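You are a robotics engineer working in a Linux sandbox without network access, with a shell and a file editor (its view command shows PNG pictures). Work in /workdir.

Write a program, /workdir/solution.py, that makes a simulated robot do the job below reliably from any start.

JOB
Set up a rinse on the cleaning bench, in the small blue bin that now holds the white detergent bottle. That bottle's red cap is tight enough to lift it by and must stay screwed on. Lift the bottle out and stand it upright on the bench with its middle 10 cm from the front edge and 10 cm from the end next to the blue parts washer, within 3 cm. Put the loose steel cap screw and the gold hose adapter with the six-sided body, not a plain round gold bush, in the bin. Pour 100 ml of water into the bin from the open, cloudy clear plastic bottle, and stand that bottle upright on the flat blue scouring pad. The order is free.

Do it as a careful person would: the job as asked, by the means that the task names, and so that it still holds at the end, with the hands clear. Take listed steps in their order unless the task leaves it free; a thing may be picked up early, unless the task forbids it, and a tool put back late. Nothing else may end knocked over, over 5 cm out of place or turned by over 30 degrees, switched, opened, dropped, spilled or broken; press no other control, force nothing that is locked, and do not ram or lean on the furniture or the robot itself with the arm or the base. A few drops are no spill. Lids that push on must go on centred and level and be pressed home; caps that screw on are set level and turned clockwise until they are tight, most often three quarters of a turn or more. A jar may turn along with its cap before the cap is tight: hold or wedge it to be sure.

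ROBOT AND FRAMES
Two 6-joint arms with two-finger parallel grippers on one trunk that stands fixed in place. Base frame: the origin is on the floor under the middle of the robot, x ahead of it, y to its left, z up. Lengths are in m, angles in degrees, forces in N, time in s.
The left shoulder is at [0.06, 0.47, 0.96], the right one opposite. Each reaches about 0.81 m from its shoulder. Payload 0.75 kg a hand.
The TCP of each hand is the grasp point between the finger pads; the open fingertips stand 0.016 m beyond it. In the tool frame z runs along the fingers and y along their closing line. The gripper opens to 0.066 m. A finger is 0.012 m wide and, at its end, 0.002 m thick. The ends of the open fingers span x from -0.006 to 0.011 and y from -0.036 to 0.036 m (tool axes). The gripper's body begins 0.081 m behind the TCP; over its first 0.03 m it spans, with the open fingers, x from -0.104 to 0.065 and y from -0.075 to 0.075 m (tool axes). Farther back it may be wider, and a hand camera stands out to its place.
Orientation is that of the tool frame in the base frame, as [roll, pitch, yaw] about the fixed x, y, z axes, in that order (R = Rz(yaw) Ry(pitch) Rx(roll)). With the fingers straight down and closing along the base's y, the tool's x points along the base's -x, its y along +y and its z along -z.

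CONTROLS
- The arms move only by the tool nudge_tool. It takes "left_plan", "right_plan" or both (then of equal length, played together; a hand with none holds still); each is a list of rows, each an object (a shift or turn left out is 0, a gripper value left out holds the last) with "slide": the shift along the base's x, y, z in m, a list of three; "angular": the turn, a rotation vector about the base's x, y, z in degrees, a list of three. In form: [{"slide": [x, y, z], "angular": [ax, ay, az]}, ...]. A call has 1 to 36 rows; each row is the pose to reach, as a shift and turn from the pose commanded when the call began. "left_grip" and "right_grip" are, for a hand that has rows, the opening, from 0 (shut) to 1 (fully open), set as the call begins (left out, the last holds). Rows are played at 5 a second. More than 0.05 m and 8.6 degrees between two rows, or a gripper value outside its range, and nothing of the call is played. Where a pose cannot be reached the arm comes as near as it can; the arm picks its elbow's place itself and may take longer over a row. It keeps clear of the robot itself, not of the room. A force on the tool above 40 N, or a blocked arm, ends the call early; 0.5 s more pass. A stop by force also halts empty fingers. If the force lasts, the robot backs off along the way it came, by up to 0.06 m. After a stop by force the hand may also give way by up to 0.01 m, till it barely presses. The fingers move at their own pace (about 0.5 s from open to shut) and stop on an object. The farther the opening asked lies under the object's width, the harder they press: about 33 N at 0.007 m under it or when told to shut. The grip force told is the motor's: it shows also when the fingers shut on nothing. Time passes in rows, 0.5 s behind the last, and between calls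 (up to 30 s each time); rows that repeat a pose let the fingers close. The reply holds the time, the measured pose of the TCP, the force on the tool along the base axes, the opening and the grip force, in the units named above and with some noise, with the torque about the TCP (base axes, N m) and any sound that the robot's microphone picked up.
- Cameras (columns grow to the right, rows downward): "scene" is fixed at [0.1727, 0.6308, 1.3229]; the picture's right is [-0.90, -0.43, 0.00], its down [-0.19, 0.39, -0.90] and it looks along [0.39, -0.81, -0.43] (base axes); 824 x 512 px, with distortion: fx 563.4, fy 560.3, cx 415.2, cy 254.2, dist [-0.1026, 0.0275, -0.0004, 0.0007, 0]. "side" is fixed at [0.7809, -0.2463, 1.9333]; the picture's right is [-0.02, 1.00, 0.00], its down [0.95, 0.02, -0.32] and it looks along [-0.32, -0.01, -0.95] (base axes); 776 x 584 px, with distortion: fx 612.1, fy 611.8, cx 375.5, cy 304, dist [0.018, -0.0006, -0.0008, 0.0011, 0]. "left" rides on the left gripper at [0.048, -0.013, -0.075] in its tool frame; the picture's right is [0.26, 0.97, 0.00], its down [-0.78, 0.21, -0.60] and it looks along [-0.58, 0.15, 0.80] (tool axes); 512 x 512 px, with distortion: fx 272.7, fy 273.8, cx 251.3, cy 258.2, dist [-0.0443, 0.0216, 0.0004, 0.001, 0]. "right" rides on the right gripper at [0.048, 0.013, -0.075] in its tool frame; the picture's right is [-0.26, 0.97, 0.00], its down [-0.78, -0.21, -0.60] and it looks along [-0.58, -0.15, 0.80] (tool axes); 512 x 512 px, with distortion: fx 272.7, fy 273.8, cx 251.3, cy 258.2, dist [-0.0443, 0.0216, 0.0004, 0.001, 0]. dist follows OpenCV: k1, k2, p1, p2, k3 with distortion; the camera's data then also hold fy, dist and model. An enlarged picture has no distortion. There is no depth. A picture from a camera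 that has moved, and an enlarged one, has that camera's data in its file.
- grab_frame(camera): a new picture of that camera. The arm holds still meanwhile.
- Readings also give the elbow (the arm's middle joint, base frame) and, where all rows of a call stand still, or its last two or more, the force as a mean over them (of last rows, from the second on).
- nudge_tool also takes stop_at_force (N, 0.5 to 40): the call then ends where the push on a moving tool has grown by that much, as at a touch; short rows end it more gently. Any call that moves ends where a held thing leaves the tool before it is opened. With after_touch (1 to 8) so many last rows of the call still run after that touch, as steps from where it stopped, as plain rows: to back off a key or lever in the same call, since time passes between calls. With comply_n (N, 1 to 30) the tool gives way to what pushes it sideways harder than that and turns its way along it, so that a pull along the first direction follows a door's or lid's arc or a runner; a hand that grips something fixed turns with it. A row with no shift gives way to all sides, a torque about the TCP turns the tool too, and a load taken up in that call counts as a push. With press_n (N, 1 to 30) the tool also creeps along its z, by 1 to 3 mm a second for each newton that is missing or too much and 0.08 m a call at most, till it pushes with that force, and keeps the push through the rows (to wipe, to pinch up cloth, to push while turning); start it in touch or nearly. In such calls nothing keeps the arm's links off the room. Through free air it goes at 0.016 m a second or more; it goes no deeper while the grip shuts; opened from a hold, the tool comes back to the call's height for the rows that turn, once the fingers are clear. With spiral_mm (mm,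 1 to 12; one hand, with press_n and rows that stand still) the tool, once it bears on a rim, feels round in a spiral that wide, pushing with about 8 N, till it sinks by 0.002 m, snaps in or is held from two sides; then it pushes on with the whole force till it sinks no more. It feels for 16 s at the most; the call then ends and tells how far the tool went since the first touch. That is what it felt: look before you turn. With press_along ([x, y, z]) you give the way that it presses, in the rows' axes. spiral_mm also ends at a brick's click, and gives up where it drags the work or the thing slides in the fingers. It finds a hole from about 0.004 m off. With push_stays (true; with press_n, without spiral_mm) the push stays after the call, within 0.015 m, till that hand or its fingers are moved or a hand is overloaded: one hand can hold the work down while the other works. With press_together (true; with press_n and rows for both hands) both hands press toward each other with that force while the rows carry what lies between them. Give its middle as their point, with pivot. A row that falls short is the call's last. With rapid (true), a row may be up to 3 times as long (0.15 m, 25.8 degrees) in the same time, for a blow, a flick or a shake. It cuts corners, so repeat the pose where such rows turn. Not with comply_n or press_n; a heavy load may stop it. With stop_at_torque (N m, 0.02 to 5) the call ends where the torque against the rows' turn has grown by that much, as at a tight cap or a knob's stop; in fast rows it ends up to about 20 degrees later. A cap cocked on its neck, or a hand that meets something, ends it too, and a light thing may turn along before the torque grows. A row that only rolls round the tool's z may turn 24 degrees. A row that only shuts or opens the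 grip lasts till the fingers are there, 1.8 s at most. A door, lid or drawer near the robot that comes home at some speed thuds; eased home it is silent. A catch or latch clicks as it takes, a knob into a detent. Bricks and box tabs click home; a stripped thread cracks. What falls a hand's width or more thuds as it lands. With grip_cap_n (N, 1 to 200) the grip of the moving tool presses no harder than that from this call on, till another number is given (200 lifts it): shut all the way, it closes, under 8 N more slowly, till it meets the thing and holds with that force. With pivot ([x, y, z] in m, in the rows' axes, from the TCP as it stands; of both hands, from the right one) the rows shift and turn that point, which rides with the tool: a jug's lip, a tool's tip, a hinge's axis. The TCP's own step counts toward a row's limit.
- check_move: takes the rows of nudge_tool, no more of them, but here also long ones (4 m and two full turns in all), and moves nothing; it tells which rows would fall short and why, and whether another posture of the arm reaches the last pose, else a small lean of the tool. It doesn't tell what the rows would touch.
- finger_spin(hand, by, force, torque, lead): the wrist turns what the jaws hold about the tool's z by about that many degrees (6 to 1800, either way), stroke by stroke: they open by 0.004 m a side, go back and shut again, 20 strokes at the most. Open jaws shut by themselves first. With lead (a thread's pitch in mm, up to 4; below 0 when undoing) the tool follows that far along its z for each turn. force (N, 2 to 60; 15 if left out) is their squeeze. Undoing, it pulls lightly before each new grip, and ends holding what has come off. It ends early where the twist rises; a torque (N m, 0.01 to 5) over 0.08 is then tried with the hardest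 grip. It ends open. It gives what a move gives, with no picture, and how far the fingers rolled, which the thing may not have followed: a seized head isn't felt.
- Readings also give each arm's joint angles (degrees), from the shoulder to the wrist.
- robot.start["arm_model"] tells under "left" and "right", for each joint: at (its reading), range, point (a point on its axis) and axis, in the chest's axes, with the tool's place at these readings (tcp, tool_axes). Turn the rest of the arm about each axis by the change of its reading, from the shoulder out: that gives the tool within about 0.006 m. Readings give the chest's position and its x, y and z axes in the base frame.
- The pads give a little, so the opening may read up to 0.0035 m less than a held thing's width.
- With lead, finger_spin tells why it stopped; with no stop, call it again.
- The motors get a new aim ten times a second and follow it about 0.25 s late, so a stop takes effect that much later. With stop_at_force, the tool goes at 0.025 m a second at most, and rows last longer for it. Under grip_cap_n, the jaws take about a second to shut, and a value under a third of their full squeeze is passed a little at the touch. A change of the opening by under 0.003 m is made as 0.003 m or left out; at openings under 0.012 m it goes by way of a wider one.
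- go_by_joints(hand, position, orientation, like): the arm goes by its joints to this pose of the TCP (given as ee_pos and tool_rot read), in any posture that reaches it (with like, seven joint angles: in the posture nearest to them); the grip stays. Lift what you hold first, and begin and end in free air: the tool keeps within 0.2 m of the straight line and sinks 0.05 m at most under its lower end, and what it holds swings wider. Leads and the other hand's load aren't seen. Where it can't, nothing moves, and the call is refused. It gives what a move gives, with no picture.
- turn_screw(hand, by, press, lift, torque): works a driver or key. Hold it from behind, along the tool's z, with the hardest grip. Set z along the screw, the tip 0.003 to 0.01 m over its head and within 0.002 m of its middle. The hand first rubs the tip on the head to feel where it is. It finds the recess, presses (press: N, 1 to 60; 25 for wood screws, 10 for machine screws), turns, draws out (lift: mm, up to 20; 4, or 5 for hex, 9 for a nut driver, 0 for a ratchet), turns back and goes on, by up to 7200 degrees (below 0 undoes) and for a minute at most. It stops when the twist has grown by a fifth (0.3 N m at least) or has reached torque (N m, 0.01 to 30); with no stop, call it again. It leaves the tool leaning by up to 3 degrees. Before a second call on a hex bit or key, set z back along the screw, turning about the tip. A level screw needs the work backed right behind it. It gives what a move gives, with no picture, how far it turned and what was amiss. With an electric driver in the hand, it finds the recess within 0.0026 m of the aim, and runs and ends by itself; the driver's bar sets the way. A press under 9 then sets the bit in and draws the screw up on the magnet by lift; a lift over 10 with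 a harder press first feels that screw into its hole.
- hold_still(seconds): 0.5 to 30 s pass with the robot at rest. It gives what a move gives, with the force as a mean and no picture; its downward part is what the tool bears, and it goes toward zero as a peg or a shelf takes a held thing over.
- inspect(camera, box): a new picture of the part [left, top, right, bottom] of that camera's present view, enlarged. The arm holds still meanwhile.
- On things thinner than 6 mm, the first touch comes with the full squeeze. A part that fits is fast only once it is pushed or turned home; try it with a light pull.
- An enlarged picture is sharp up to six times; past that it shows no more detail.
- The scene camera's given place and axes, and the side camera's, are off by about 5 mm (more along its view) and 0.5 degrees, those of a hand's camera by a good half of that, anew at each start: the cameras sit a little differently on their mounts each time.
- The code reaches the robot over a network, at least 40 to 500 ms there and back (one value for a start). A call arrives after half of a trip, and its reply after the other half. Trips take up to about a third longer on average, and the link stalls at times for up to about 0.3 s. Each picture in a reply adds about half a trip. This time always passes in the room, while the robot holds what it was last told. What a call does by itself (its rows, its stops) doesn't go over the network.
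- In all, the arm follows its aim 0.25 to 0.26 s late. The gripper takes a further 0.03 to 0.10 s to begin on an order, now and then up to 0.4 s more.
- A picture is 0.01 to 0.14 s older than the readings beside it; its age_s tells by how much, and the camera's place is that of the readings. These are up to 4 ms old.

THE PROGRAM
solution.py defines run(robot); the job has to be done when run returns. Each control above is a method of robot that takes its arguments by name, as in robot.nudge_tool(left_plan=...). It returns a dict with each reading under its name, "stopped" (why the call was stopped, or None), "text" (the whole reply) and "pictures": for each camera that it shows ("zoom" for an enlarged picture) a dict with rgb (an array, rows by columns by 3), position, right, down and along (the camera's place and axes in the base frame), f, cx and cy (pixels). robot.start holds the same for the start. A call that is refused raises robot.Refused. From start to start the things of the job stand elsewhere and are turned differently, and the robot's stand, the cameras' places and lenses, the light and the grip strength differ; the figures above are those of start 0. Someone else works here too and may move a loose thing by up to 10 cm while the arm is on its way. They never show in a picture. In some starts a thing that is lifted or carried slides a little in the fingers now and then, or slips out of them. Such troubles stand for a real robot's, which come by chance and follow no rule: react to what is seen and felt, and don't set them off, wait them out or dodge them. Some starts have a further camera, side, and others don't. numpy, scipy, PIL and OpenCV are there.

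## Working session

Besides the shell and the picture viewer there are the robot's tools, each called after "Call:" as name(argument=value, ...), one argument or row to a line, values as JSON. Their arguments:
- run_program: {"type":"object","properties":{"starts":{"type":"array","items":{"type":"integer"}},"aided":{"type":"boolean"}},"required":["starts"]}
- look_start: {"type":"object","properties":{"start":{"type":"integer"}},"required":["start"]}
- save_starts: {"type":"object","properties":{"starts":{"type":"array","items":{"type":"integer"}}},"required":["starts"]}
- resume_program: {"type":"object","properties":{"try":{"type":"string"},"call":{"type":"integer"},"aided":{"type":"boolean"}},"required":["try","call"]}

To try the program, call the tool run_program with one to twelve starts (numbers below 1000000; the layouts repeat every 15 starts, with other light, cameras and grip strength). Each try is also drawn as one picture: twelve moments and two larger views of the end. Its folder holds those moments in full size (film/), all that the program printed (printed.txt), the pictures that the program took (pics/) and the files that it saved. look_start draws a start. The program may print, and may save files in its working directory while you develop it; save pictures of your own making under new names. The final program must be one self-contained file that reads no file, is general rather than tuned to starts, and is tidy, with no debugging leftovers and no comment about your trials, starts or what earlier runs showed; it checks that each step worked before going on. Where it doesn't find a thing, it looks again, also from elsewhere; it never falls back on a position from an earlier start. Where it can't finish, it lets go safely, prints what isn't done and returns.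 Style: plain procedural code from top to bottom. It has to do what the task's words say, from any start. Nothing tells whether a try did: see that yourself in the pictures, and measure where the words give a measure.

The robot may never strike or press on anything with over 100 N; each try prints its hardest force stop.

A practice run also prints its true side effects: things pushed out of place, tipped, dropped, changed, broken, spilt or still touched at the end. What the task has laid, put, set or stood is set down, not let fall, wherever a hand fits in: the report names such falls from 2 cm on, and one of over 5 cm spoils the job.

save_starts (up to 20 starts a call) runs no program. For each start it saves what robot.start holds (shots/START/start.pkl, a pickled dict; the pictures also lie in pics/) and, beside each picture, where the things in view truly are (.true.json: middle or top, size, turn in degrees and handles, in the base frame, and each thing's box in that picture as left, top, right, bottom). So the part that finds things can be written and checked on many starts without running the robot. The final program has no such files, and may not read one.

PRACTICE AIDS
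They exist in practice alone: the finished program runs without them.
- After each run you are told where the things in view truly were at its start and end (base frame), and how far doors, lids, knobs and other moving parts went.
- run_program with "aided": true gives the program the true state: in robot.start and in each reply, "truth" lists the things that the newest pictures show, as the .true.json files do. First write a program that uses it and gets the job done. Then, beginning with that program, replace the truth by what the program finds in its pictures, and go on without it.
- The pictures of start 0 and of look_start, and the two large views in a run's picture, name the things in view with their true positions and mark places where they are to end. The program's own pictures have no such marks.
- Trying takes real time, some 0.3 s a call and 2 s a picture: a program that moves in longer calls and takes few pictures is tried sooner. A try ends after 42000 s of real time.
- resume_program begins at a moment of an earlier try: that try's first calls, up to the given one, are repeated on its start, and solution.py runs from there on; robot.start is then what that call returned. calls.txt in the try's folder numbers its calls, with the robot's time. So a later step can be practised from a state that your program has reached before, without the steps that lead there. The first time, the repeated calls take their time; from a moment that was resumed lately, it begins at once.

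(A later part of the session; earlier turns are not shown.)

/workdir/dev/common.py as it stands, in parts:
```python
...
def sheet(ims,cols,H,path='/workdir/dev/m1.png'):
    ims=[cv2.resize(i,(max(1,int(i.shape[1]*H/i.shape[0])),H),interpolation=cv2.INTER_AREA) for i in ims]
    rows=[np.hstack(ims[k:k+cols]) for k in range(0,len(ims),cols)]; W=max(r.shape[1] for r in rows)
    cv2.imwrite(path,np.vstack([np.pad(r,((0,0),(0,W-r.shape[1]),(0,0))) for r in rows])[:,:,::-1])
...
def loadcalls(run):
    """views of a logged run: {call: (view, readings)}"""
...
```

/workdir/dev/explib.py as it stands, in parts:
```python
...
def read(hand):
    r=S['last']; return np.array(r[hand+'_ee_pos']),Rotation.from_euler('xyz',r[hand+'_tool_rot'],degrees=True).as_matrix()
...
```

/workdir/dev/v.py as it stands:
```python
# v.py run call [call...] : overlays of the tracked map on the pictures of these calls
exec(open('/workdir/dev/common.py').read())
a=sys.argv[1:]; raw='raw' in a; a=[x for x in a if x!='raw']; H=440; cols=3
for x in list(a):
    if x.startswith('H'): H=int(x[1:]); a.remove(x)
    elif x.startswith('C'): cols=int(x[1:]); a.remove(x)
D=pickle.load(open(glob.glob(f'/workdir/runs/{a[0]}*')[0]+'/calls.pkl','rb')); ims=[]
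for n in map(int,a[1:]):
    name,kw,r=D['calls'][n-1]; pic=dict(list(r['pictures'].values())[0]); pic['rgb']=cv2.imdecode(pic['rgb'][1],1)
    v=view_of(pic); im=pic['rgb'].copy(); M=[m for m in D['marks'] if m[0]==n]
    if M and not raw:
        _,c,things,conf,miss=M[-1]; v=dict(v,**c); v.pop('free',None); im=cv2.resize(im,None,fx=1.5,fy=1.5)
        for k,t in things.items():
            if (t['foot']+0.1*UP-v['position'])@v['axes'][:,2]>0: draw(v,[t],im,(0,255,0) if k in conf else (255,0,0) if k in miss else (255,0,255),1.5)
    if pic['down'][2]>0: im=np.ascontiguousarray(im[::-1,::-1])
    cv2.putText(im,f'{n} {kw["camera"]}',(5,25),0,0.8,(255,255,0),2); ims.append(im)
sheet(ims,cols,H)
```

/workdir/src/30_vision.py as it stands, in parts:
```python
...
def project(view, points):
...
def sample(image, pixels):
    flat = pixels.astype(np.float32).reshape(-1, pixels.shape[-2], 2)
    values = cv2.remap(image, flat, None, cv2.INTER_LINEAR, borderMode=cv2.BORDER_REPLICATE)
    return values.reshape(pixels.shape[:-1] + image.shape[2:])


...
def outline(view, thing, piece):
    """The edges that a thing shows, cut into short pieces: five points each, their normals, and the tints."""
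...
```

```bash
cd /workdir && grep -v "^[0-9]*   [lr] nudge" runs/018_start0/dev.txt | cut -c1-230 | awk 'NR>0' | grep -v "^[0-9]* settle True" | sed -n 1,400p | grep -v "^[0-9]* track" | head -120
```

```text
9 fit_mount right [ 0.6  0.7 -1.1 -1.1  0.1  1.3] [0.0s]
16 fit_mount left [-0.6 -1.   3.7  0.9  0.8  1. ] [0.0s]
16 search detergent views 1 score 0.60 det(554,-157,3|0|t0) [0.2s]
16 search bin views 1 score 0.69 bin(557,-154,-0|-0|t0) [0.2s]
16 search adapter views 1 score 0.80 ada(422,-144,-0|30|t0) [0.7s]
16 search pad views 1 score 0.26 pad(393,245,0|-0|t0) [2.3s]
16 search pad views 1 score 0.30 pad(384,246,0|4|t0) [2.3s]
16 search pad views 1 score 0.27 pad(621,205,-0|84|t0) [2.4s]
16 search pad views 1 score 0.88 pad(620,147,-0|83|t0) [2.5s]
16 search bench views 6 score 2.64 ben(342,200,-0|1|t0) [1.6s]
16 search water bottle views 6 score 2.23 wat(516,-19,0|0|t0) [2.6s]
16 search screw views 6 score 1.94 scr(367,-109,-0|-81|t0) [19.9s]
17 best_grasp left detergent at [ 0.56 -0.15  0.82] room -0.024 z [ 0.73 -0.64 -0.26] x [ 0.19 -0.17  0.97] [0.2s]
17 best_grasp right detergent at [ 0.56 -0.15  0.82] room 0.043 z [ 0.94  0.21 -0.26] x [0.25 0.06 0.97] [0.2s]
17 best_grasp right detergent at [ 0.56 -0.15  0.82] room 0.043 z [ 0.94  0.21 -0.26] x [0.25 0.06 0.97] [0.2s]
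17 route right room 0.082 via [[0.37, -0.36, 1.13], [0.43, -0.31, 1.12], [0.45, -0.17, 1.07]] [0.7s]
31 route right room 0.038 via [[0.34, -0.1, 1.15], [0.44, 0.1, 1.07]] [0.5s]
48 attempt STEP ENDS None [73.5s]
48 best_grasp right adapter at [ 0.42 -0.14  0.82] room 0.032 z [ 0.17 -0.05 -0.98] x [ 0.94 -0.29  0.17] [0.6s]
48 best_grasp right adapter at [ 0.42 -0.14  0.82] room 0.032 z [ 0.17 -0.05 -0.98] x [ 0.94 -0.29  0.17] [0.7s]
48 route right room 0.044 via [[0.44, -0.04, 1.03], [0.44, -0.12, 0.99], [0.4, -0.13, 0.97]] [0.6s]
64 best_drop [ 0.571 -0.148  0.861] room 0.013 z [ 0.29  0.19 -0.94] x [-0.41 -0.86 -0.3 ] [0.3s]
64 route right room 0.026 via [[0.41, -0.14, 0.94], [0.41, -0.14, 0.94], [0.41, -0.14, 0.95], [0.46, -0.15, 0.95], [0.51, -0.15, 0.95], [0.57, -0.15, 0.95]] [0.5s]
66 best_drop [ 0.571 -0.148  0.861] room 0.013 z [ 0.29  0.19 -0.94] x [-0.41 -0.86 -0.3 ] [0.4s]
66 route right room 0.024 via [[0.57, -0.15, 0.96], [0.57, -0.15, 0.96], [0.57, -0.15, 0.95]] [0.5s]
73 lose LOST adapter [0.0s]
74 foreign_area area 1205 [0.0s]
74 attempt STEP ENDS None [19.8s]
74 best_grasp right screw at [ 0.37 -0.11  0.82] room 0.051 z [ 0.  0. -1.] x [ 0.08 -1.   -0.  ] [0.1s]
74 best_grasp right screw at [ 0.37 -0.11  0.82] room 0.051 z [ 0.  0. -1.] x [ 0.08 -1.   -0.  ] [0.1s]
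74 route right room 0.033 via [[0.49, -0.14, 0.94], [0.42, -0.12, 0.95], [0.36, -0.11, 0.96]] [0.5s]
90 best_drop [ 0.537 -0.148  0.848] room 0.012 z [ 0.17  0.04 -0.98] x [0.96 0.22 0.17] [0.4s]
90 route right room 0.022 via [[0.36, -0.14, 0.95], [0.36, -0.18, 0.96], [0.37, -0.21, 0.98], [0.42, -0.19, 0.96], [0.47, -0.17, 0.95], [0.54, -0.15, 0.94]] [0.5s]
92 best_drop [ 0.523 -0.148  0.844] room 0.010 z [ 0.  0. -1.] x [1.   0.05 0.  ] [0.4s]
92 route right room 0.008 via [[0.53, -0.15, 0.95], [0.53, -0.15, 0.94], [0.52, -0.15, 0.93]] [0.5s]
101 lose LOST screw [0.0s]
102 foreign_area area 745 [0.0s]
102 attempt STEP ENDS None [21.9s]
102 best_grasp right water bottle at [ 0.51 -0.02  0.82] room 0.052 z [ 0.84  0.39 -0.37] x [0.34 0.16 0.93] [0.0s]
102 best_grasp right water bottle at [ 0.51 -0.02  0.82] room 0.052 z [ 0.84  0.39 -0.37] x [0.34 0.16 0.93] [0.0s]
102 route right room 0.011 via [[0.48, -0.17, 0.94], [0.45, -0.16, 0.98], [0.43, -0.12, 1.02], [0.45, -0.12, 1.03], [0.44, -0.09, 1.04], [0.41, -0.06, 1.02]] [0.5s]
105 search pad views 1 score 0.24 pad(611,139,-1|83|t0) [0.7s]
108 search pad views 1 score 0.20 pad(611,203,-0|90|t0) [0.8s]
115 search pad views 1 score 0.21 pad(616,202,-1|84|t0) [0.8s]
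132 best_pour (0.13, -12) [0.2s]
132 route right room 0.034 via [[0.53, -0.06, 1.06], [0.55, -0.1, 1.06]] [0.4s]
134 best_pour (0.13, -12) [0.2s]
134 route right room 0.033 via [[0.55, -0.1, 1.06]] [0.4s]
138   r hold_ 0  t282 [ 0.5478 -0.1065  1.0574] q [ 53  34  66 -72  66 -92] F [5. 7. 0.] w 0.0556 33.5  
138 route left room 0.031 via [[0.25, 0.24, 1.12], [0.38, 0.23, 1.09], [0.55, 0.2, 1.08]] [0.6s]
141 water_line height 45.1 clear 2.07 [0.1s]
141 gauge 191.4 ml [3.6s]
147   r hold_ 0  t306 [ 0.5544 -0.1284  0.9912] q [ 46  25  94 -97  37  24] F [ 9. 10. -6.] w 0.0556 33.3  
149 pour_once from 191.4 want 55.0 bias 0.50 -> tilt 85.40 for 6.7 s [1.9s]
150   r hold_ 0  t316 [ 0.5485 -0.1106  1.061 ] q [ 53  33  66 -72  66 -92] F [ -9. -14.  -4.] w 0.0556 32.7  
152 water_line height 29.0 clear 2.01 [0.1s]
152 gauge 116.4 ml [2.8s]
158   r hold_ 0  t338 [ 0.5545 -0.1292  0.989 ] q [  46   25   95 -100   36   26] F [ 8. 10. -7.] w 0.0555 32.5  
160 pour_once from 116.4 want 18.8 bias 2.35 -> tilt 85.30 for 9.1 s [1.5s]
161   r hold_ 0  t347 [ 0.5498 -0.1106  1.0611] q [ 53  33  66 -72  66 -92] F [ -9. -14.  -4.] w 0.0555 32.7  
163 water_line height 26.4 clear 1.92 [0.0s]
163 gauge 104.3 ml [2.5s]
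169   r hold_ 0  t366 [ 0.5548 -0.1295  0.9875] q [  46   25   96 -105   36   32] F [10.  9. -5.] w 0.0555 33.3  
171 pour_once from 104.3 want 12.9 bias 1.45 -> tilt 86.85 for 7.1 s [1.3s]
172   r hold_ 0  t375 [ 0.5502 -0.111   1.0583] q [ 53  33  67 -72  64 -92] F [-4. -7. -1.] w 0.0555 32.5  
174 water_line height 27.5 clear 1.92 [0.1s]
174 gauge 109.4 ml [2.6s]
180   r hold_ 0  t394 [ 0.5554 -0.1294  0.9893] q [  45   25   98 -111   36   40] F [10.  9. -5.] w 0.0555 32.0  
182 pour_once from 109.4 want 18.0 bias -1.35 -> tilt 90.01 for 6.8 s [1.5s]
183   r hold_ 0  t404 [ 0.55   -0.1114  1.0589] q [ 52  32  67 -71  64 -93] F [ -9. -14.  -3.] w 0.0555 32.6  
185 water_line height 19.6 clear 2.02 [0.0s]
185 gauge 72.6 ml [2.8s]
185 attempt STEP ENDS None [37.9s]
185 route left room 0.026 via [[0.38, 0.23, 1.08], [0.25, 0.24, 1.12], [0.13, 0.21, 1.17]] [0.6s]
186 shared_spot [0.617 0.    0.819] [3.1s]
186 route right room 0.025 via [[0.58, -0.05, 1.05], [0.61, -0.0, 1.01]] [0.4s]
203 route right room 0.046 via [[0.5, -0.18, 1.05], [0.4, -0.29, 1.1], [0.3, -0.36, 1.17]] [0.7s]
204 best_grasp left water bottle at [ 0.61 -0.    0.82] room 0.009 z [ 0.31 -0.87 -0.37] x [ 0.12 -0.35  0.93] [0.2s]
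204 best_grasp left water bottle at [ 0.61 -0.    0.82] room 0.009 z [ 0.31 -0.87 -0.37] x [ 0.12 -0.35  0.93] [0.2s]
204 route left room 0.029 via [[0.21, 0.2, 1.18], [0.28, 0.18, 1.19], [0.37, 0.15, 1.21], [0.41, 0.12, 1.15], [0.48, 0.1, 1.09], [0.58, 0.1, 1.02]] [0.7s]
228 route left room 0.004 via [[0.6, 0.16, 1.02]] [0.4s]
229 TROUBLE the left arm was stopped on its way
229 shared_spot [ 0.402 -0.144  0.818] [0.3s]
229 route left room 0.011 via [[0.42, 0.01, 1.2], [0.4, -0.14, 1.01]] [0.5s]
230 TROUBLE the left arm was stopped on its way
230 route left room 0.015 via [[0.45, 0.19, 1.17], [0.13, 0.21, 1.17]] [0.8s]
232 best_grasp left water bottle at [0.16 0.07 1.18] room -0.012 z [ 0.06 -0.76 -0.64] x [ 0.05 -0.64  0.77] [0.4s]
232 best_grasp right water bottle at [0.16 0.07 1.18] room -0.016 z [ 0.33  0.87 -0.37] x [0.13 0.35 0.93] [0.1s]
232 best_grasp left water bottle at [0.16 0.07 1.18] room -0.012 z [ 0.06 -0.76 -0.64] x [ 0.05 -0.64  0.77] [0.4s]
232 TROUBLE the left hand has no room to take the water bottle
232 lose LOST water bottle [0.0s]
247 search water bottle views 6 score 0.67 wat(762,-36,-0|-0|t0) [2.2s]
262 search water bottle views 6 score 0.61 wat(769,75,0|-0|t0) [2.1s]
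277 search water bottle views 6 score 0.96 wat(771,-36,0|0|t0) [2.4s]
278 best_grasp left water bottle at [ 0.77 -0.04  0.82] room -0.066 z [ 0.76 -0.54 -0.37] x [ 0.31 -0.22  0.93] [0.2s]
278 best_grasp right water bottle at [ 0.77 -0.04  0.82] room -0.039 z [ 0.79  0.48 -0.37] x [0.32 0.2  0.93] [0.1s]
278 best_grasp left water bottle at [ 0.77 -0.04  0.82] room -0.066 z [ 0.76 -0.54 -0.37] x [ 0.31 -0.22  0.93] [0.2s]
278 TROUBLE the left hand has no room to take the water bottle
278 best_grasp left water bottle at [ 0.77 -0.04  0.82] room -0.066 z [ 0.76 -0.54 -0.37] x [ 0.31 -0.22  0.93] [0.2s]
278 best_grasp right water bottle at [ 0.77 -0.04  0.82] room -0.039 z [ 0.79  0.48 -0.37] x [0.32 0.2  0.93] [0.1s]
278 best_grasp left water bottle at [ 0.77 -0.04  0.82] room -0.066 z [ 0.76 -0.54 -0.37] x [ 0.31 -0.22  0.93] [0.2s]
278 TROUBLE the left hand has no room to take the water bottle
278 attempt STEP ENDS the left hand has no room to take the water bottle [44.0s]
278 attempt STEP ENDS None [0.0s]
```

View /workdir/runs/018_start0/film.png

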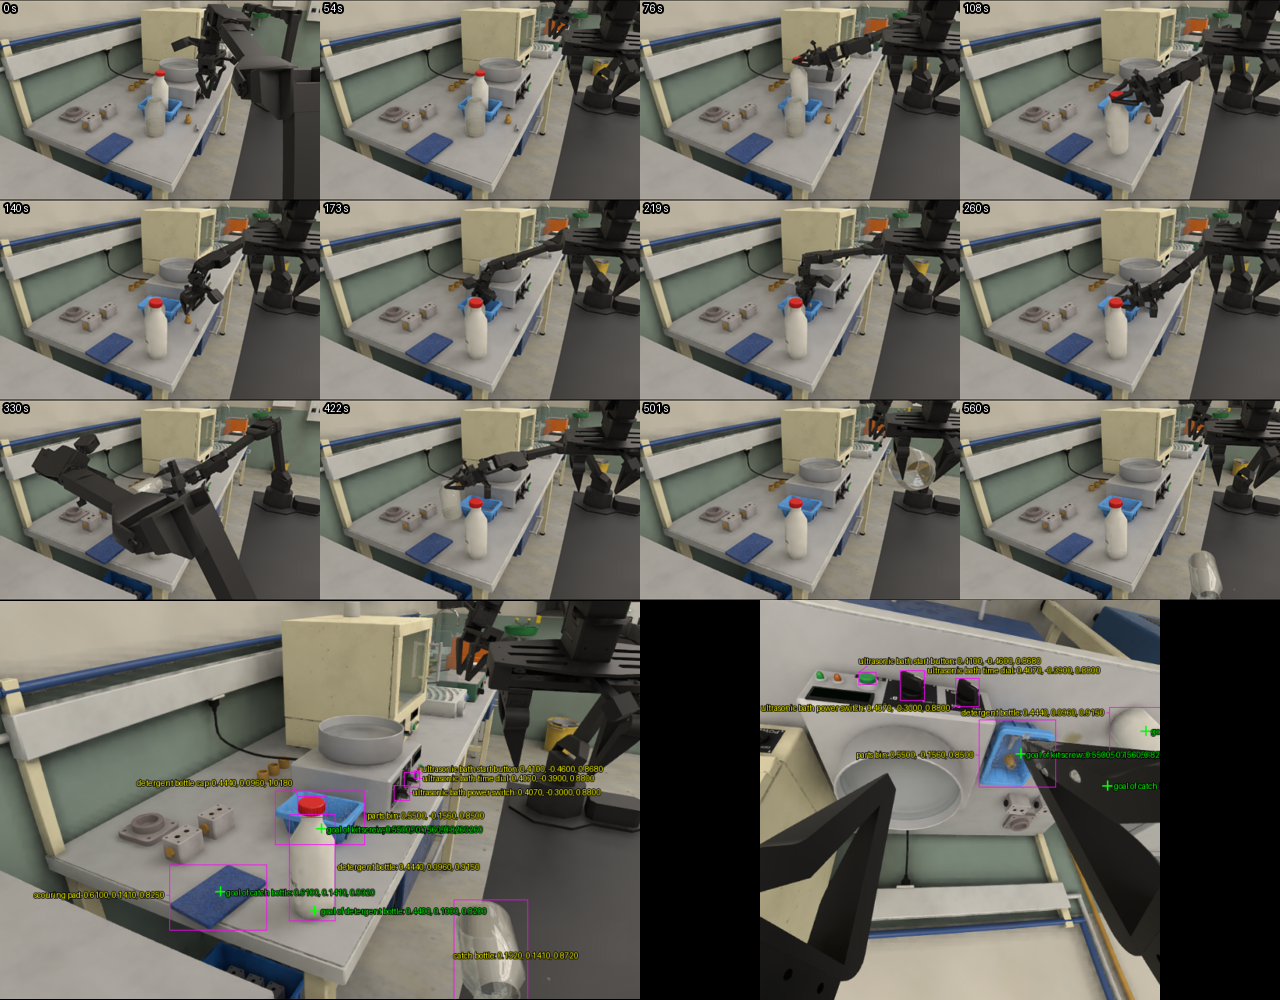

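```bash
cd /workdir && awk '$1>=138 && $1<=232' runs/018_start0/dev.txt | cut -c1-250 | grep -v best_grasp
```

```text
138   r hold_ 0  t282 [ 0.5478 -0.1065  1.0574] q [ 53  34  66 -72  66 -92] F [5. 7. 0.] w 0.0556 33.5  
138 route left room 0.031 via [[0.25, 0.24, 1.12], [0.38, 0.23, 1.09], [0.55, 0.2, 1.08]] [0.6s]
139   l nudge 21  t287 [0.5536 0.1957 1.0794] q [ 14  32  54  50  82 -76] F [-22.   5.  -7.] w 0.066 0.1  
140 track left det(444,104,-0|40|t0) bin(554,-148,1|1|t0) pad(609,152,-0|83|t0) wat(553,-99,91|-14|t1) sup [20, 31, 12, 35] strain 8 [0.8s]
141 track left bin(554,-147,1|1|t0) wat(552,-101,91|-14|t1) sup [16, 64] strain 2 [2.1s]
141 water_line height 45.1 clear 2.07 [0.1s]
141 gauge 191.4 ml [3.6s]
142   r nudge 16  t294 [ 0.5541 -0.1156  1.0033] q [ 48  29  78 -65  48 -33] F [14. 18. -4.] w 0.0556 33.2  
143 track left det(444,104,-0|41|t0) bin(554,-147,1|1|t0) pad(608,152,-1|83|t0) wat(574,5,101|-23|t56) sup [19, 25, 10, 38] strain 2 [0.3s]
144 track right det(444,103,-0|40|t0) bin(554,-148,1|1|t0) wat(573,3,102|-22|t57) sup [12, 9, 50] strain 5 [1.3s]
145   r nudge 7  t298 [ 0.5565 -0.1211  1.0055] q [ 47  26  86 -77  40 -13] F [13. 16. -5.] w 0.0556 32.8  
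146   r nudge 15  t302 [ 0.5544 -0.1275  0.9906] q [ 46  25  94 -97  36  24] F [12. 13. -7.] w 0.0556 32.8  
147   r hold_ 0  t306 [ 0.5544 -0.1284  0.9912] q [ 46  25  94 -97  37  24] F [ 9. 10. -6.] w 0.0556 33.3  
148   r nudge 25  t312 [ 0.5501 -0.1094  1.0792] q [ 51  29  68 -67  59 -96] F [-10. -15.  -6.] w 0.0556 32.7  
149   r nudge 5  t314 [ 0.5484 -0.1109  1.0606] q [ 53  33  67 -72  66 -92] F [-12. -16.  -4.] w 0.0556 32.6  
149 pour_once from 191.4 want 55.0 bias 0.50 -> tilt 85.40 for 6.7 s [1.9s]
150   r hold_ 0  t316 [ 0.5485 -0.1106  1.061 ] q [ 53  33  66 -72  66 -92] F [ -9. -14.  -4.] w 0.0556 32.7  
151 track left det(444,104,-0|40|t0) bin(554,-147,1|1|t0) pad(608,152,-1|83|t0) wat(554,-105,95|-13|t1) sup [21, 31, 11, 37] strain 1 [0.3s]
152 track left bin(554,-147,1|1|t0) wat(554,-108,99|-14|t1) sup [15, 65] strain 2 [2.4s]
152 water_line height 29.0 clear 2.01 [0.1s]
152 gauge 116.4 ml [2.8s]
153   r nudge 20  t324 [ 0.5544 -0.1165  0.9919] q [ 48  29  80 -66  46 -27] F [14. 17. -4.] w 0.0556 32.8  
154 track left det(444,103,-0|40|t0) bin(554,-147,1|1|t0) pad(608,152,-1|83|t0) wat(576,8,98|-23|t60) sup [22, 23, 11, 40] strain 1 [0.3s]
155 track right det(444,104,-0|40|t0) bin(554,-148,1|1|t0) wat(575,8,99|-22|t61) sup [10, 10, 44] strain 5 [0.8s]
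156   r nudge 8  t327 [ 0.5578 -0.123   0.9997] q [ 47  26  88 -82  39  -3] F [13. 15. -5.] w 0.0556 32.5  
157   r nudge 12  t330 [ 0.555  -0.1284  0.9882] q [  46   25   95 -100   36   26] F [12. 14. -8.] w 0.0555 32.9  
158   r hold_ 0  t338 [ 0.5545 -0.1292  0.989 ] q [  46   25   95 -100   36   26] F [ 8. 10. -7.] w 0.0555 32.5  
159   r nudge 24  t343 [ 0.55   -0.1088  1.0775] q [ 51  29  69 -67  59 -95] F [-12. -16.  -5.] w 0.0555 33.0  
160   r nudge 5  t345 [ 0.5497 -0.1109  1.0608] q [ 53  33  66 -72  66 -92] F [-11. -17.  -4.] w 0.0555 32.6  
160 pour_once from 116.4 want 18.8 bias 2.35 -> tilt 85.30 for 9.1 s [1.5s]
161   r hold_ 0  t347 [ 0.5498 -0.1106  1.0611] q [ 53  33  66 -72  66 -92] F [ -9. -14.  -4.] w 0.0555 32.7  
162 track left det(444,104,-0|40|t0) bin(554,-148,1|1|t0) pad(607,151,-1|83|t0) wat(555,-104,96|-14|t1) sup [22, 32, 11, 36] strain 1 [0.3s]
163 track left bin(554,-147,1|1|t0) wat(554,-108,99|-14|t1) sup [16, 65] strain 1 [2.2s]
163 water_line height 26.4 clear 1.92 [0.0s]
163 gauge 104.3 ml [2.5s]
164   r nudge 20  t355 [ 0.5544 -0.1186  0.9888] q [ 48  29  82 -68  44 -22] F [14. 16. -4.] w 0.0555 32.2  
165 track left det(444,104,-0|40|t0) bin(554,-148,1|1|t0) pad(607,151,-1|83|t0) wat(578,8,100|-23|t62) sup [21, 24, 12, 38] strain 1 [0.3s]
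166 track right bin(554,-148,1|1|t0) pad(608,151,-1|83|t0) wat(577,8,101|-23|t63) sup [10, 6, 45] strain 5 [0.6s]
167   r nudge 8  t358 [ 0.5576 -0.1241  0.9971] q [ 46  26  90 -86  38   3] F [12. 15. -5.] w 0.0555 32.8  
168   r nudge 11  t361 [ 0.5546 -0.1276  0.987 ] q [  46   26   96 -104   36   32] F [12. 13. -7.] w 0.0555 32.5  
169   r hold_ 0  t366 [ 0.5548 -0.1295  0.9875] q [  46   25   96 -105   36   32] F [10.  9. -5.] w 0.0555 33.3  
170   r nudge 24  t371 [ 0.5499 -0.1093  1.0789] q [ 51  28  70 -67  57 -95] F [ -9. -13.  -4.] w 0.0555 32.0  
171   r nudge 5  t373 [ 0.5503 -0.1121  1.0583] q [ 52  32  68 -72  64 -92] F [-11. -16.  -4.] w 0.0555 32.4  
171 pour_once from 104.3 want 12.9 bias 1.45 -> tilt 86.85 for 7.1 s [1.3s]
172   r hold_ 0  t375 [ 0.5502 -0.111   1.0583] q [ 53  33  67 -72  64 -92] F [-4. -7. -1.] w 0.0555 32.5  
173 track left det(443,103,-0|40|t0) bin(554,-148,1|1|t0) pad(608,151,-1|83|t0) wat(554,-105,93|-14|t0) sup [21, 32, 13, 36] strain 1 [0.3s]
174 track left bin(554,-147,1|1|t0) wat(554,-107,93|-14|t1) sup [16, 62] strain 0 [2.2s]
174 water_line height 27.5 clear 1.92 [0.1s]
174 gauge 109.4 ml [2.6s]
175   r nudge 20  t383 [ 0.5551 -0.1199  0.9893] q [ 47  28  83 -70  43 -21] F [12. 16. -4.] w 0.0555 33.1  
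176 track left det(443,103,-0|39|t0) bin(554,-148,1|1|t0) pad(608,151,-1|83|t0) wat(578,6,101|-23|t63) sup [21, 24, 13, 38] strain 1 [0.3s]
177 track right bin(554,-148,1|1|t0) pad(608,151,-0|83|t0) wat(577,6,101|-23|t63) sup [9, 8, 47] strain 6 [0.7s]
178   r nudge 8  t386 [ 0.5582 -0.1238  0.9959] q [ 46  26  91 -90  37   6] F [12. 15. -6.] w 0.0555 32.5  
179   r nudge 13  t390 [ 0.5554 -0.1282  0.9888] q [  45   25   98 -110   36   40] F [11. 12. -6.] w 0.0555 32.3  
180   r hold_ 0  t394 [ 0.5554 -0.1294  0.9893] q [  45   25   98 -111   36   40] F [10.  9. -5.] w 0.0555 32.0  
181   r nudge 24  t400 [ 0.5497 -0.1085  1.0768] q [ 51  28  70 -66  57 -96] F [-10. -15.  -5.] w 0.0555 32.3  
182   r nudge 5  t401 [ 0.55   -0.1117  1.0586] q [ 52  32  68 -71  64 -93] F [-12. -17.  -5.] w 0.0555 32.5  
182 pour_once from 109.4 want 18.0 bias -1.35 -> tilt 90.01 for 6.8 s [1.5s]
183   r hold_ 0  t404 [ 0.55   -0.1114  1.0589] q [ 52  32  67 -71  64 -93] F [ -9. -14.  -3.] w 0.0555 32.6  
184 track left det(443,103,-0|39|t0) bin(554,-148,1|1|t0) pad(608,151,-0|83|t0) wat(552,-104,94|-14|t1) sup [21, 33, 13, 37] strain 1 [0.3s]
185 track left bin(553,-147,1|1|t0) wat(552,-107,94|-14|t1) sup [15, 64] strain 1 [2.4s]
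185 water_line height 19.6 clear 2.02 [0.0s]
185 gauge 72.6 ml [2.8s]
185 attempt STEP ENDS None [37.9s]
185 route left room 0.026 via [[0.38, 0.23, 1.08], [0.25, 0.24, 1.12], [0.13, 0.21, 1.17]] [0.6s]
186   l nudge 22  t413 [0.1269 0.1977 1.1739] q [ 74 -25  95   2  89   1] F [ 1. -3. -7.] w 0.066 0.1  
186 shared_spot [0.617 0.    0.819] [3.1s]
186 route right room 0.025 via [[0.58, -0.05, 1.05], [0.61, -0.0, 1.01]] [0.4s]
187   r nudge 11  t419 [ 0.6107 -0.0111  1.014 ] q [  46   44   52  -49   31 -128] F [-17. -16.  -2.] w 0.0554 32.3  
188 track right bin(553,-147,1|1|t0) wat(607,-3,57|19|t3) sup [5, 43] strain -13 [2.9s]
189 track right bin(553,-147,1|1|t0) wat(607,-3,57|19|t3) sup [5, 43] strain -13 [0.1s]
190   r nudge 2  t423 [ 0.6164 -0.0105  1.0031] q [  46   45   55  -60   26 -116] F [2. 3. 4.] w 0.0554 32.3  
191 track right bin(553,-147,1|1|t0) wat(618,2,46|19|t0) sup [6, 45] strain -14 [3.4s]
192   r nudge 3  t428 [ 0.6175 -0.0125  0.9843] q [  46   46   57  -65   25 -111] F [-1.  1.  4.] w 0.0554 32.5  
193 track right bin(553,-147,1|1|t0) wat(624,-1,27|19|t1) sup [8, 43] strain -14 [3.4s]
194   r nudge 1  t432 [ 0.6148 -0.0129  0.975 ] q [  45   46   58  -63   25 -112] F [2. 4. 1.] w 0.0554 32.2  
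195 track right bin(553,-147,1|1|t0) ben(339,203,-1|1|t0) wat(617,-2,18|19|t0) sup [6, 5, 42] strain 0 [3.3s]
196   r nudge 4  t437 [ 0.6149 -0.0124  0.969 ] q [  46   46   58  -64   25 -111] F [-2. -1.  3.] w 0.0554 32.3  
197 track right bin(553,-147,1|1|t0) ben(339,203,-1|1|t0) wat(617,-1,12|19|t1) sup [5, 5, 42] strain 0 [3.2s]
198   r nudge 3  t441 [ 0.6148 -0.013   0.9625] q [  46   47   59  -65   24 -109] F [-1. -0.  3.] w 0.0554 32.8  
199   r nudge 2  t442 [ 0.6148 -0.0127  0.9587] q [  46   47   59  -67   24 -107] F [3. 4. 4.] w 0.0554 32.7  
200   r nudge 2  t443 [ 0.6152 -0.0122  0.9587] q [  46   47   59  -68   24 -106] F [1. 3. 6.] w 0.0554 32.2  
201   r nudge 3 {'right_grip': 1.0} t445 [ 0.6149 -0.0121  0.9571] q [  46   47   59  -69   24 -106] F [2. 1. 5.] w 0.066 0.1  
202   r nudge 6  t447 [ 0.5786 -0.0258  1.0201] q [  47   36   67  -59   28 -116] F [14. 15. -3.] w 0.066 0.0  
203 track right det(443,104,-0|39|t0) bin(554,-147,1|1|t0) pad(608,152,-0|83|t0) ben(340,203,-1|1|t0) wat(613,-4,-1|16|t0) sup [10, 9, 12, 5, 61] strain 5 [1.3s]
203 route right room 0.046 via [[0.5, -0.18, 1.05], [0.4, -0.29, 1.1], [0.3, -0.36, 1.17]] [0.7s]
204   r nudge 32  t456 [ 0.308  -0.3653  1.164 ] q [ 26 -25  96  -4  92   0] F [ 3.  1. -6.] w 0.066 0.2  
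204 route left room 0.029 via [[0.21, 0.2, 1.18], [0.28, 0.18, 1.19], [0.37, 0.15, 1.21], [0.41, 0.12, 1.15], [0.48, 0.1, 1.09], [0.58, 0.1, 1.02]] [0.7s]
205   l nudge 36  t465 [0.5593 0.0908 1.0366] q [25 29 76 71 44 91] F [-15.   7.  -0.] w 0.066 0.0  
206   l nudge 1  t466 [0.5744 0.0911 1.0238] q [25 31 75 74 42 92] F [-17.   7.  -1.] w 0.066 0.0  
207   l nudge 3 {'left_grip': 1.0} t467 [0.5756 0.0915 1.0241] q [25 31 75 73 42 93] F [-15.   8.  -0.] w 0.066 0.1  
208 track left bin(554,-147,1|1|t0) pad(609,153,-1|83|t0) wat(612,-5,0|16|t0) sup [22, 21, 57] strain 1 [1.2s]
209   l nudge 4  t469 [0.5917 0.0543 0.9985] q [28 39 67 75 40 92] F [-17.  10.   2.] w 0.066 0.0  
209 settle True err [1.7 1.9 0.1] [-0.  -0.   0.2] [0.0s]
210 track left bin(553,-147,1|1|t0) pad(609,153,-1|83|t0) wat(611,-5,1|15|t0) sup [19, 23, 60] strain -6 [0.1s]
211   l nudge 3  t471 [0.5996 0.0256 0.9792] q [30 45 59 74 38 95] F [-20.  13.   2.] w 0.066 0.0  
211 settle True err [ 0.7  0.3 -0.5] [0.1 0.  0.2] [0.0s]
212 track left bin(554,-147,1|1|t0) pad(609,152,-1|84|t0) ben(341,203,-1|1|t0) wat(611,-5,1|16|t0) sup [19, 31, 7, 55] strain -3 [0.2s]
213   l nudge 3  t472 [ 0.6107 -0.0057  0.9568] q [ 32  54  48  70  37 100] F [-20.  12.   4.] w 0.066 0.0  
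214   l nudge 1  t473 [ 0.6108 -0.0058  0.9574] q [ 32  54  48  70  37 100] F [ 6. -3.  4.] w 0.066 0.1  
214 settle True err [ 2.   0.1 -1. ] [ 0.1 -0.1  0.1] [0.0s]
215 track left bin(554,-147,1|1|t0) pad(609,152,-1|84|t0) wat(611,-6,1|16|t0) sup [19, 27, 53] strain -6 [0.4s]
216   l nudge 1  t475 [ 0.609  -0.006   0.9514] q [ 32  54  49  70  37 100] F [15. -8.  1.] w 0.066 0.1  
217   l nudge 1  t475 [ 0.6089 -0.0058  0.9515] q [ 32  54  49  70  37 101] F [-1.  1. -2.] w 0.066 0.1  
218   l nudge 1  t476 [ 0.6084 -0.0055  0.954 ] q [ 32  54  48  68  37 103] F [-8.  5. -4.] w 0.066 0.1  
219   l nudge 1  t477 [ 0.6086 -0.0058  0.9567] q [ 32  53  48  67  38 104] F [-8.  5. -6.] w 0.066 0.1  
220   l nudge 1  t478 [ 0.6089 -0.0061  0.9597] q [ 32  53  47  66  38 105] F [-8.  5. -5.] w 0.066 0.1  
221   l nudge 1  t478 [ 0.608  -0.0087  0.9626] q [ 32  54  48  70  38 100] F [ 20. -12.  -2.] w 0.066 0.1  
222   l nudge 1  t479 [ 0.6076 -0.0067  0.9553] q [32 54 49 71 37 99] F [ 23. -14.  -4.] w 0.066 0.0  
223   l nudge 1  t480 [ 0.6079 -0.0052  0.9549] q [ 32  53  49  71  37 100] F [-4.  2. -6.] w 0.066 0.1  
224   l nudge 1  t481 [ 0.6092 -0.0051  0.9585] q [ 32  53  48  70  38 101] F [-4.  2. -6.] w 0.066 0.2  
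224 settle True err [ 0.1  0.7 -0.6] [-0.   0.5 -0.3] [0.0s]
225   l nudge 3 {'left_grip': 0.0} t482 [ 0.6095 -0.005   0.9613] q [ 32  53  48  70  38 100] F [ 6. -6. -5.] w 0.0546 32.8  
226   l nudge 3 {'left_grip': 0.0} t483 [ 0.6096 -0.005   0.9616] q [ 32  53  48  70  38 100] F [ 7. -5. -5.] w 0.0546 32.6  
227   l nudge 8  t486 [ 0.6105 -0.0053  1.0721] q [ 32  52  31  53  46 123] F [-28.  16.  -5.] w 0.0546 32.8  
228 track left pad(609,152,-1|83|t0) wat(617,-2,111|-72|t2) sup [20, 45] strain 2 [3.4s]
228 route left room 0.004 via [[0.6, 0.16, 1.02]] [0.4s]
229   l nudge 10  t491 [0.6151 0.0017 1.0154] q [ 32  51  40  54  42 120] F [-20.  12.  -5.] w 0.0545 32.6 stopped in row 3 (left hand): the force on the tool passed its limit at 48 N (the readings are from after the stop); the commanded pose is now 
229 TROUBLE the left arm was stopped on its way
229 shared_spot [ 0.402 -0.144  0.818] [0.3s]
229 route left room 0.011 via [[0.42, 0.01, 1.2], [0.4, -0.14, 1.01]] [0.5s]
230   l nudge 30  t493 [ 0.6046 -0.0002  0.9876] q [ 32  51  44  54  41 120] F [-18.  10.  -4.] w 0.0545 32.6 stopped in row 3 (left hand): the force on the tool passed its limit at 40 N (the readings are from after the stop); the commanded pose is n
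230 TROUBLE the left arm was stopped on its way
230 route left room 0.015 via [[0.45, 0.19, 1.17], [0.13, 0.21, 1.17]] [0.8s]
231   l nudge 36  t501 [0.1288 0.193  1.1995] q [ 75 -20  85   2  97   0] F [  4. -12.  12.] w 0.0545 32.5  stops so far: 2, the hardest at 48 N
232   l nudge 3 {'left_grip': 1.0} t502 [0.1281 0.1934 1.2006] q [ 75 -21  85   2  97   0] F [  3. -11.  11.] w 0.0655 0.0  heard: thud stops so far: 2, the hardest at 48 N
232 TROUBLE the left hand has no room to take the water bottle
232 lose LOST water bottle [0.0s]
```

```bash
cd /workdir && python dev/v.py 018 141 152 163 174 185 151 H520 C3
```

```text
(no output)
```

View /workdir/dev/m1.png

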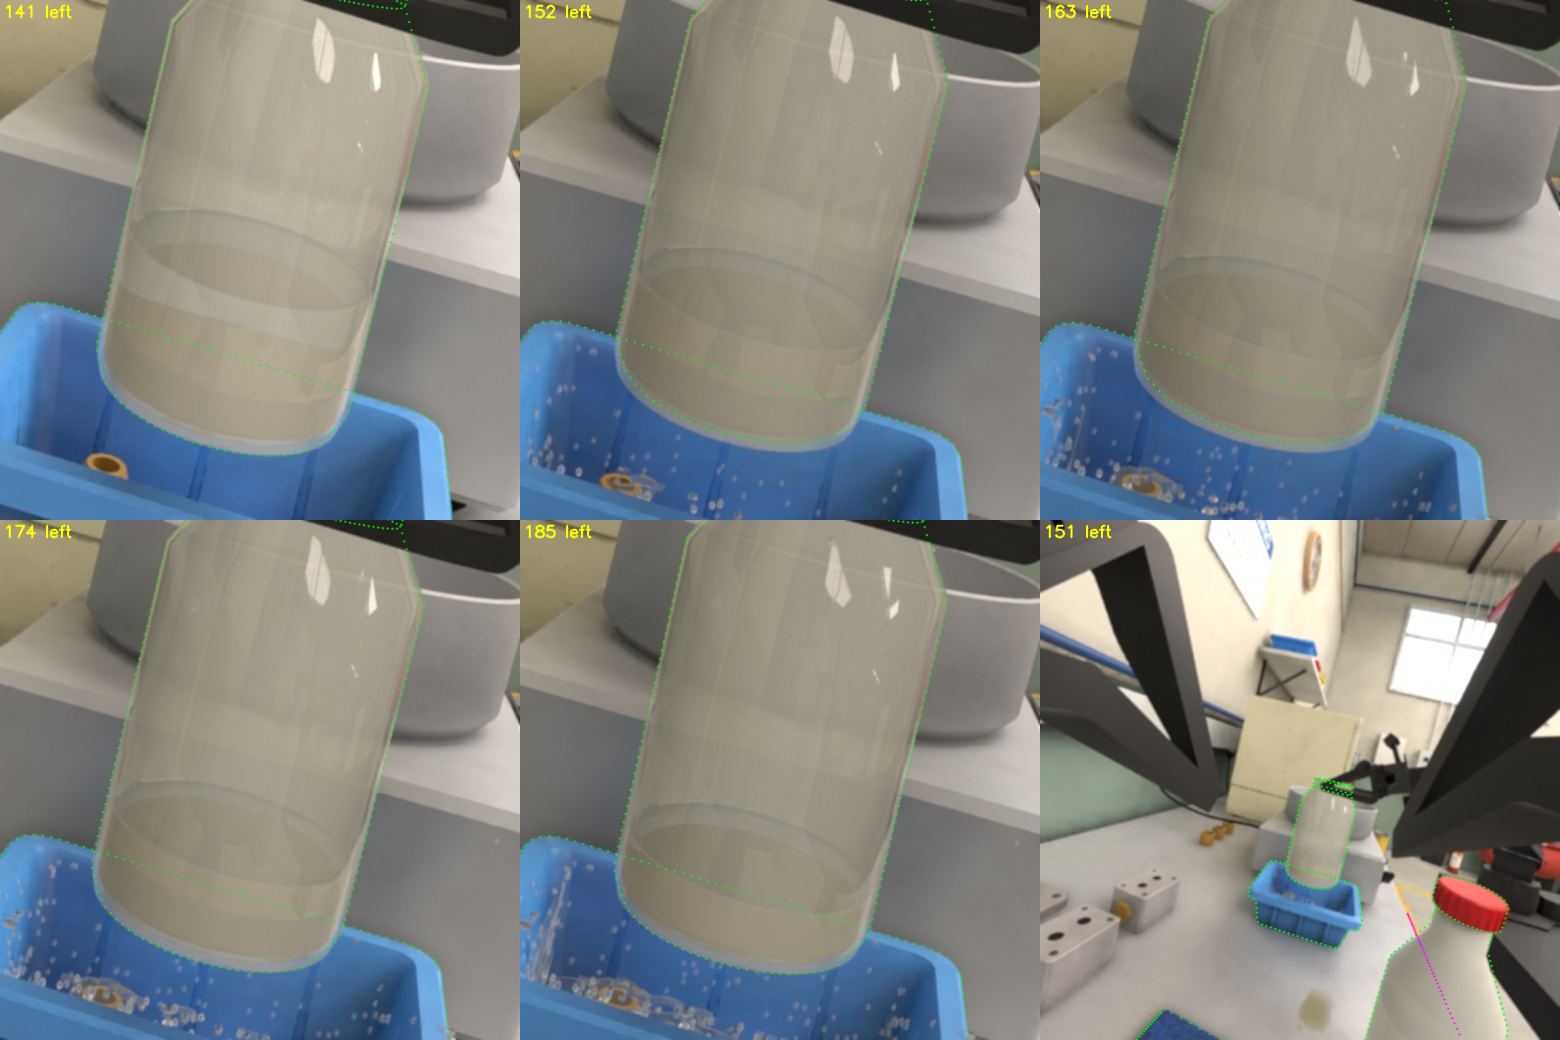

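```bash
cd /workdir && cat > dev/t_dbl.py <<'EOF'
exec(open('/workdir/dev/common.py').read())
D,start,V,get=loadcalls('018')
ims=[]
for n in (141,174,185):
    v,r,t=get(n); M=[m for m in D['marks'] if m[0]==n][-1]; v=dict(v,**M[1]); th=M[2]['water bottle']
    print(n,v['size'],v['focal'])
    pts,nrm,_=outline(v,th,10); px=project(v,pts[:,2]); nrm=nrm[:,2]
    loc=(pts[:,2]-th['foot'])@th['axes']; mm=v['focal'][0]/np.linalg.norm(pts[:,2]-v['position'],axis=1)/1000
    off=np.arange(-8,5,0.1)
    keep=(loc[:,2]<0.125)
    a=sample(v['rgb'],px[:,None]+off[None,:,None]*mm[:,None,None]*nrm[:,None])[keep]
    g=np.abs(np.gradient(cv2.GaussianBlur(np.log(a.astype(np.float32)+12),(0,0),1),axis=1)).sum(-1)
    z=loc[keep,2]
    for name,sel in (('base',z<0.001),('chamfer',(z>0.001)&(z<0.008)),('side',(z>0.01)&(z<0.105))):
        p=g[sel].mean(0); pk=[i for i in range(1,len(p)-1) if p[i]>p[i-1] and p[i]>=p[i+1] and p[i]>0.3*p.max()]
        print('  ',name,sel.sum(),[(round(off[i],1),round(float(p[i]),4)) for i in pk])
    ims.append(cv2.resize(a,None,fx=3,fy=4,interpolation=cv2.INTER_NEAREST))
sheet(ims,3,600)
EOF
python dev/t_dbl.py
```

```text
141 [512 512] [1278.6 1278.6]
   base 25 [(np.float64(-0.0), 0.1094)]
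   chamfer 7 [(np.float64(-2.0), 0.0411), (np.float64(-1.2), 0.0243), (np.float64(0.7), 0.0574)]
   side 61 [(np.float64(-0.8), 0.046), (np.float64(-0.0), 0.0949)]
174 [512 512] [1290.4 1290.4]
   base 25 [(np.float64(-0.0), 0.0916)]
   chamfer 7 [(np.float64(-1.9), 0.0409), (np.float64(-0.8), 0.0284), (np.float64(0.4), 0.0415), (np.float64(0.9), 0.0484)]
   side 60 [(np.float64(-0.9), 0.0489), (np.float64(-0.0), 0.0992)]
185 [512 512] [1304.5 1304.5]
   base 26 [(np.float64(-0.0), 0.0814)]
   chamfer 6 [(np.float64(-1.8), 0.0388), (np.float64(-0.9), 0.0296), (np.float64(0.1), 0.0409), (np.float64(0.4), 0.0425), (np.float64(0.8), 0.0471)]
   side 60 [(np.float64(-0.9), 0.0487), (np.float64(-0.0), 0.1014)]
```

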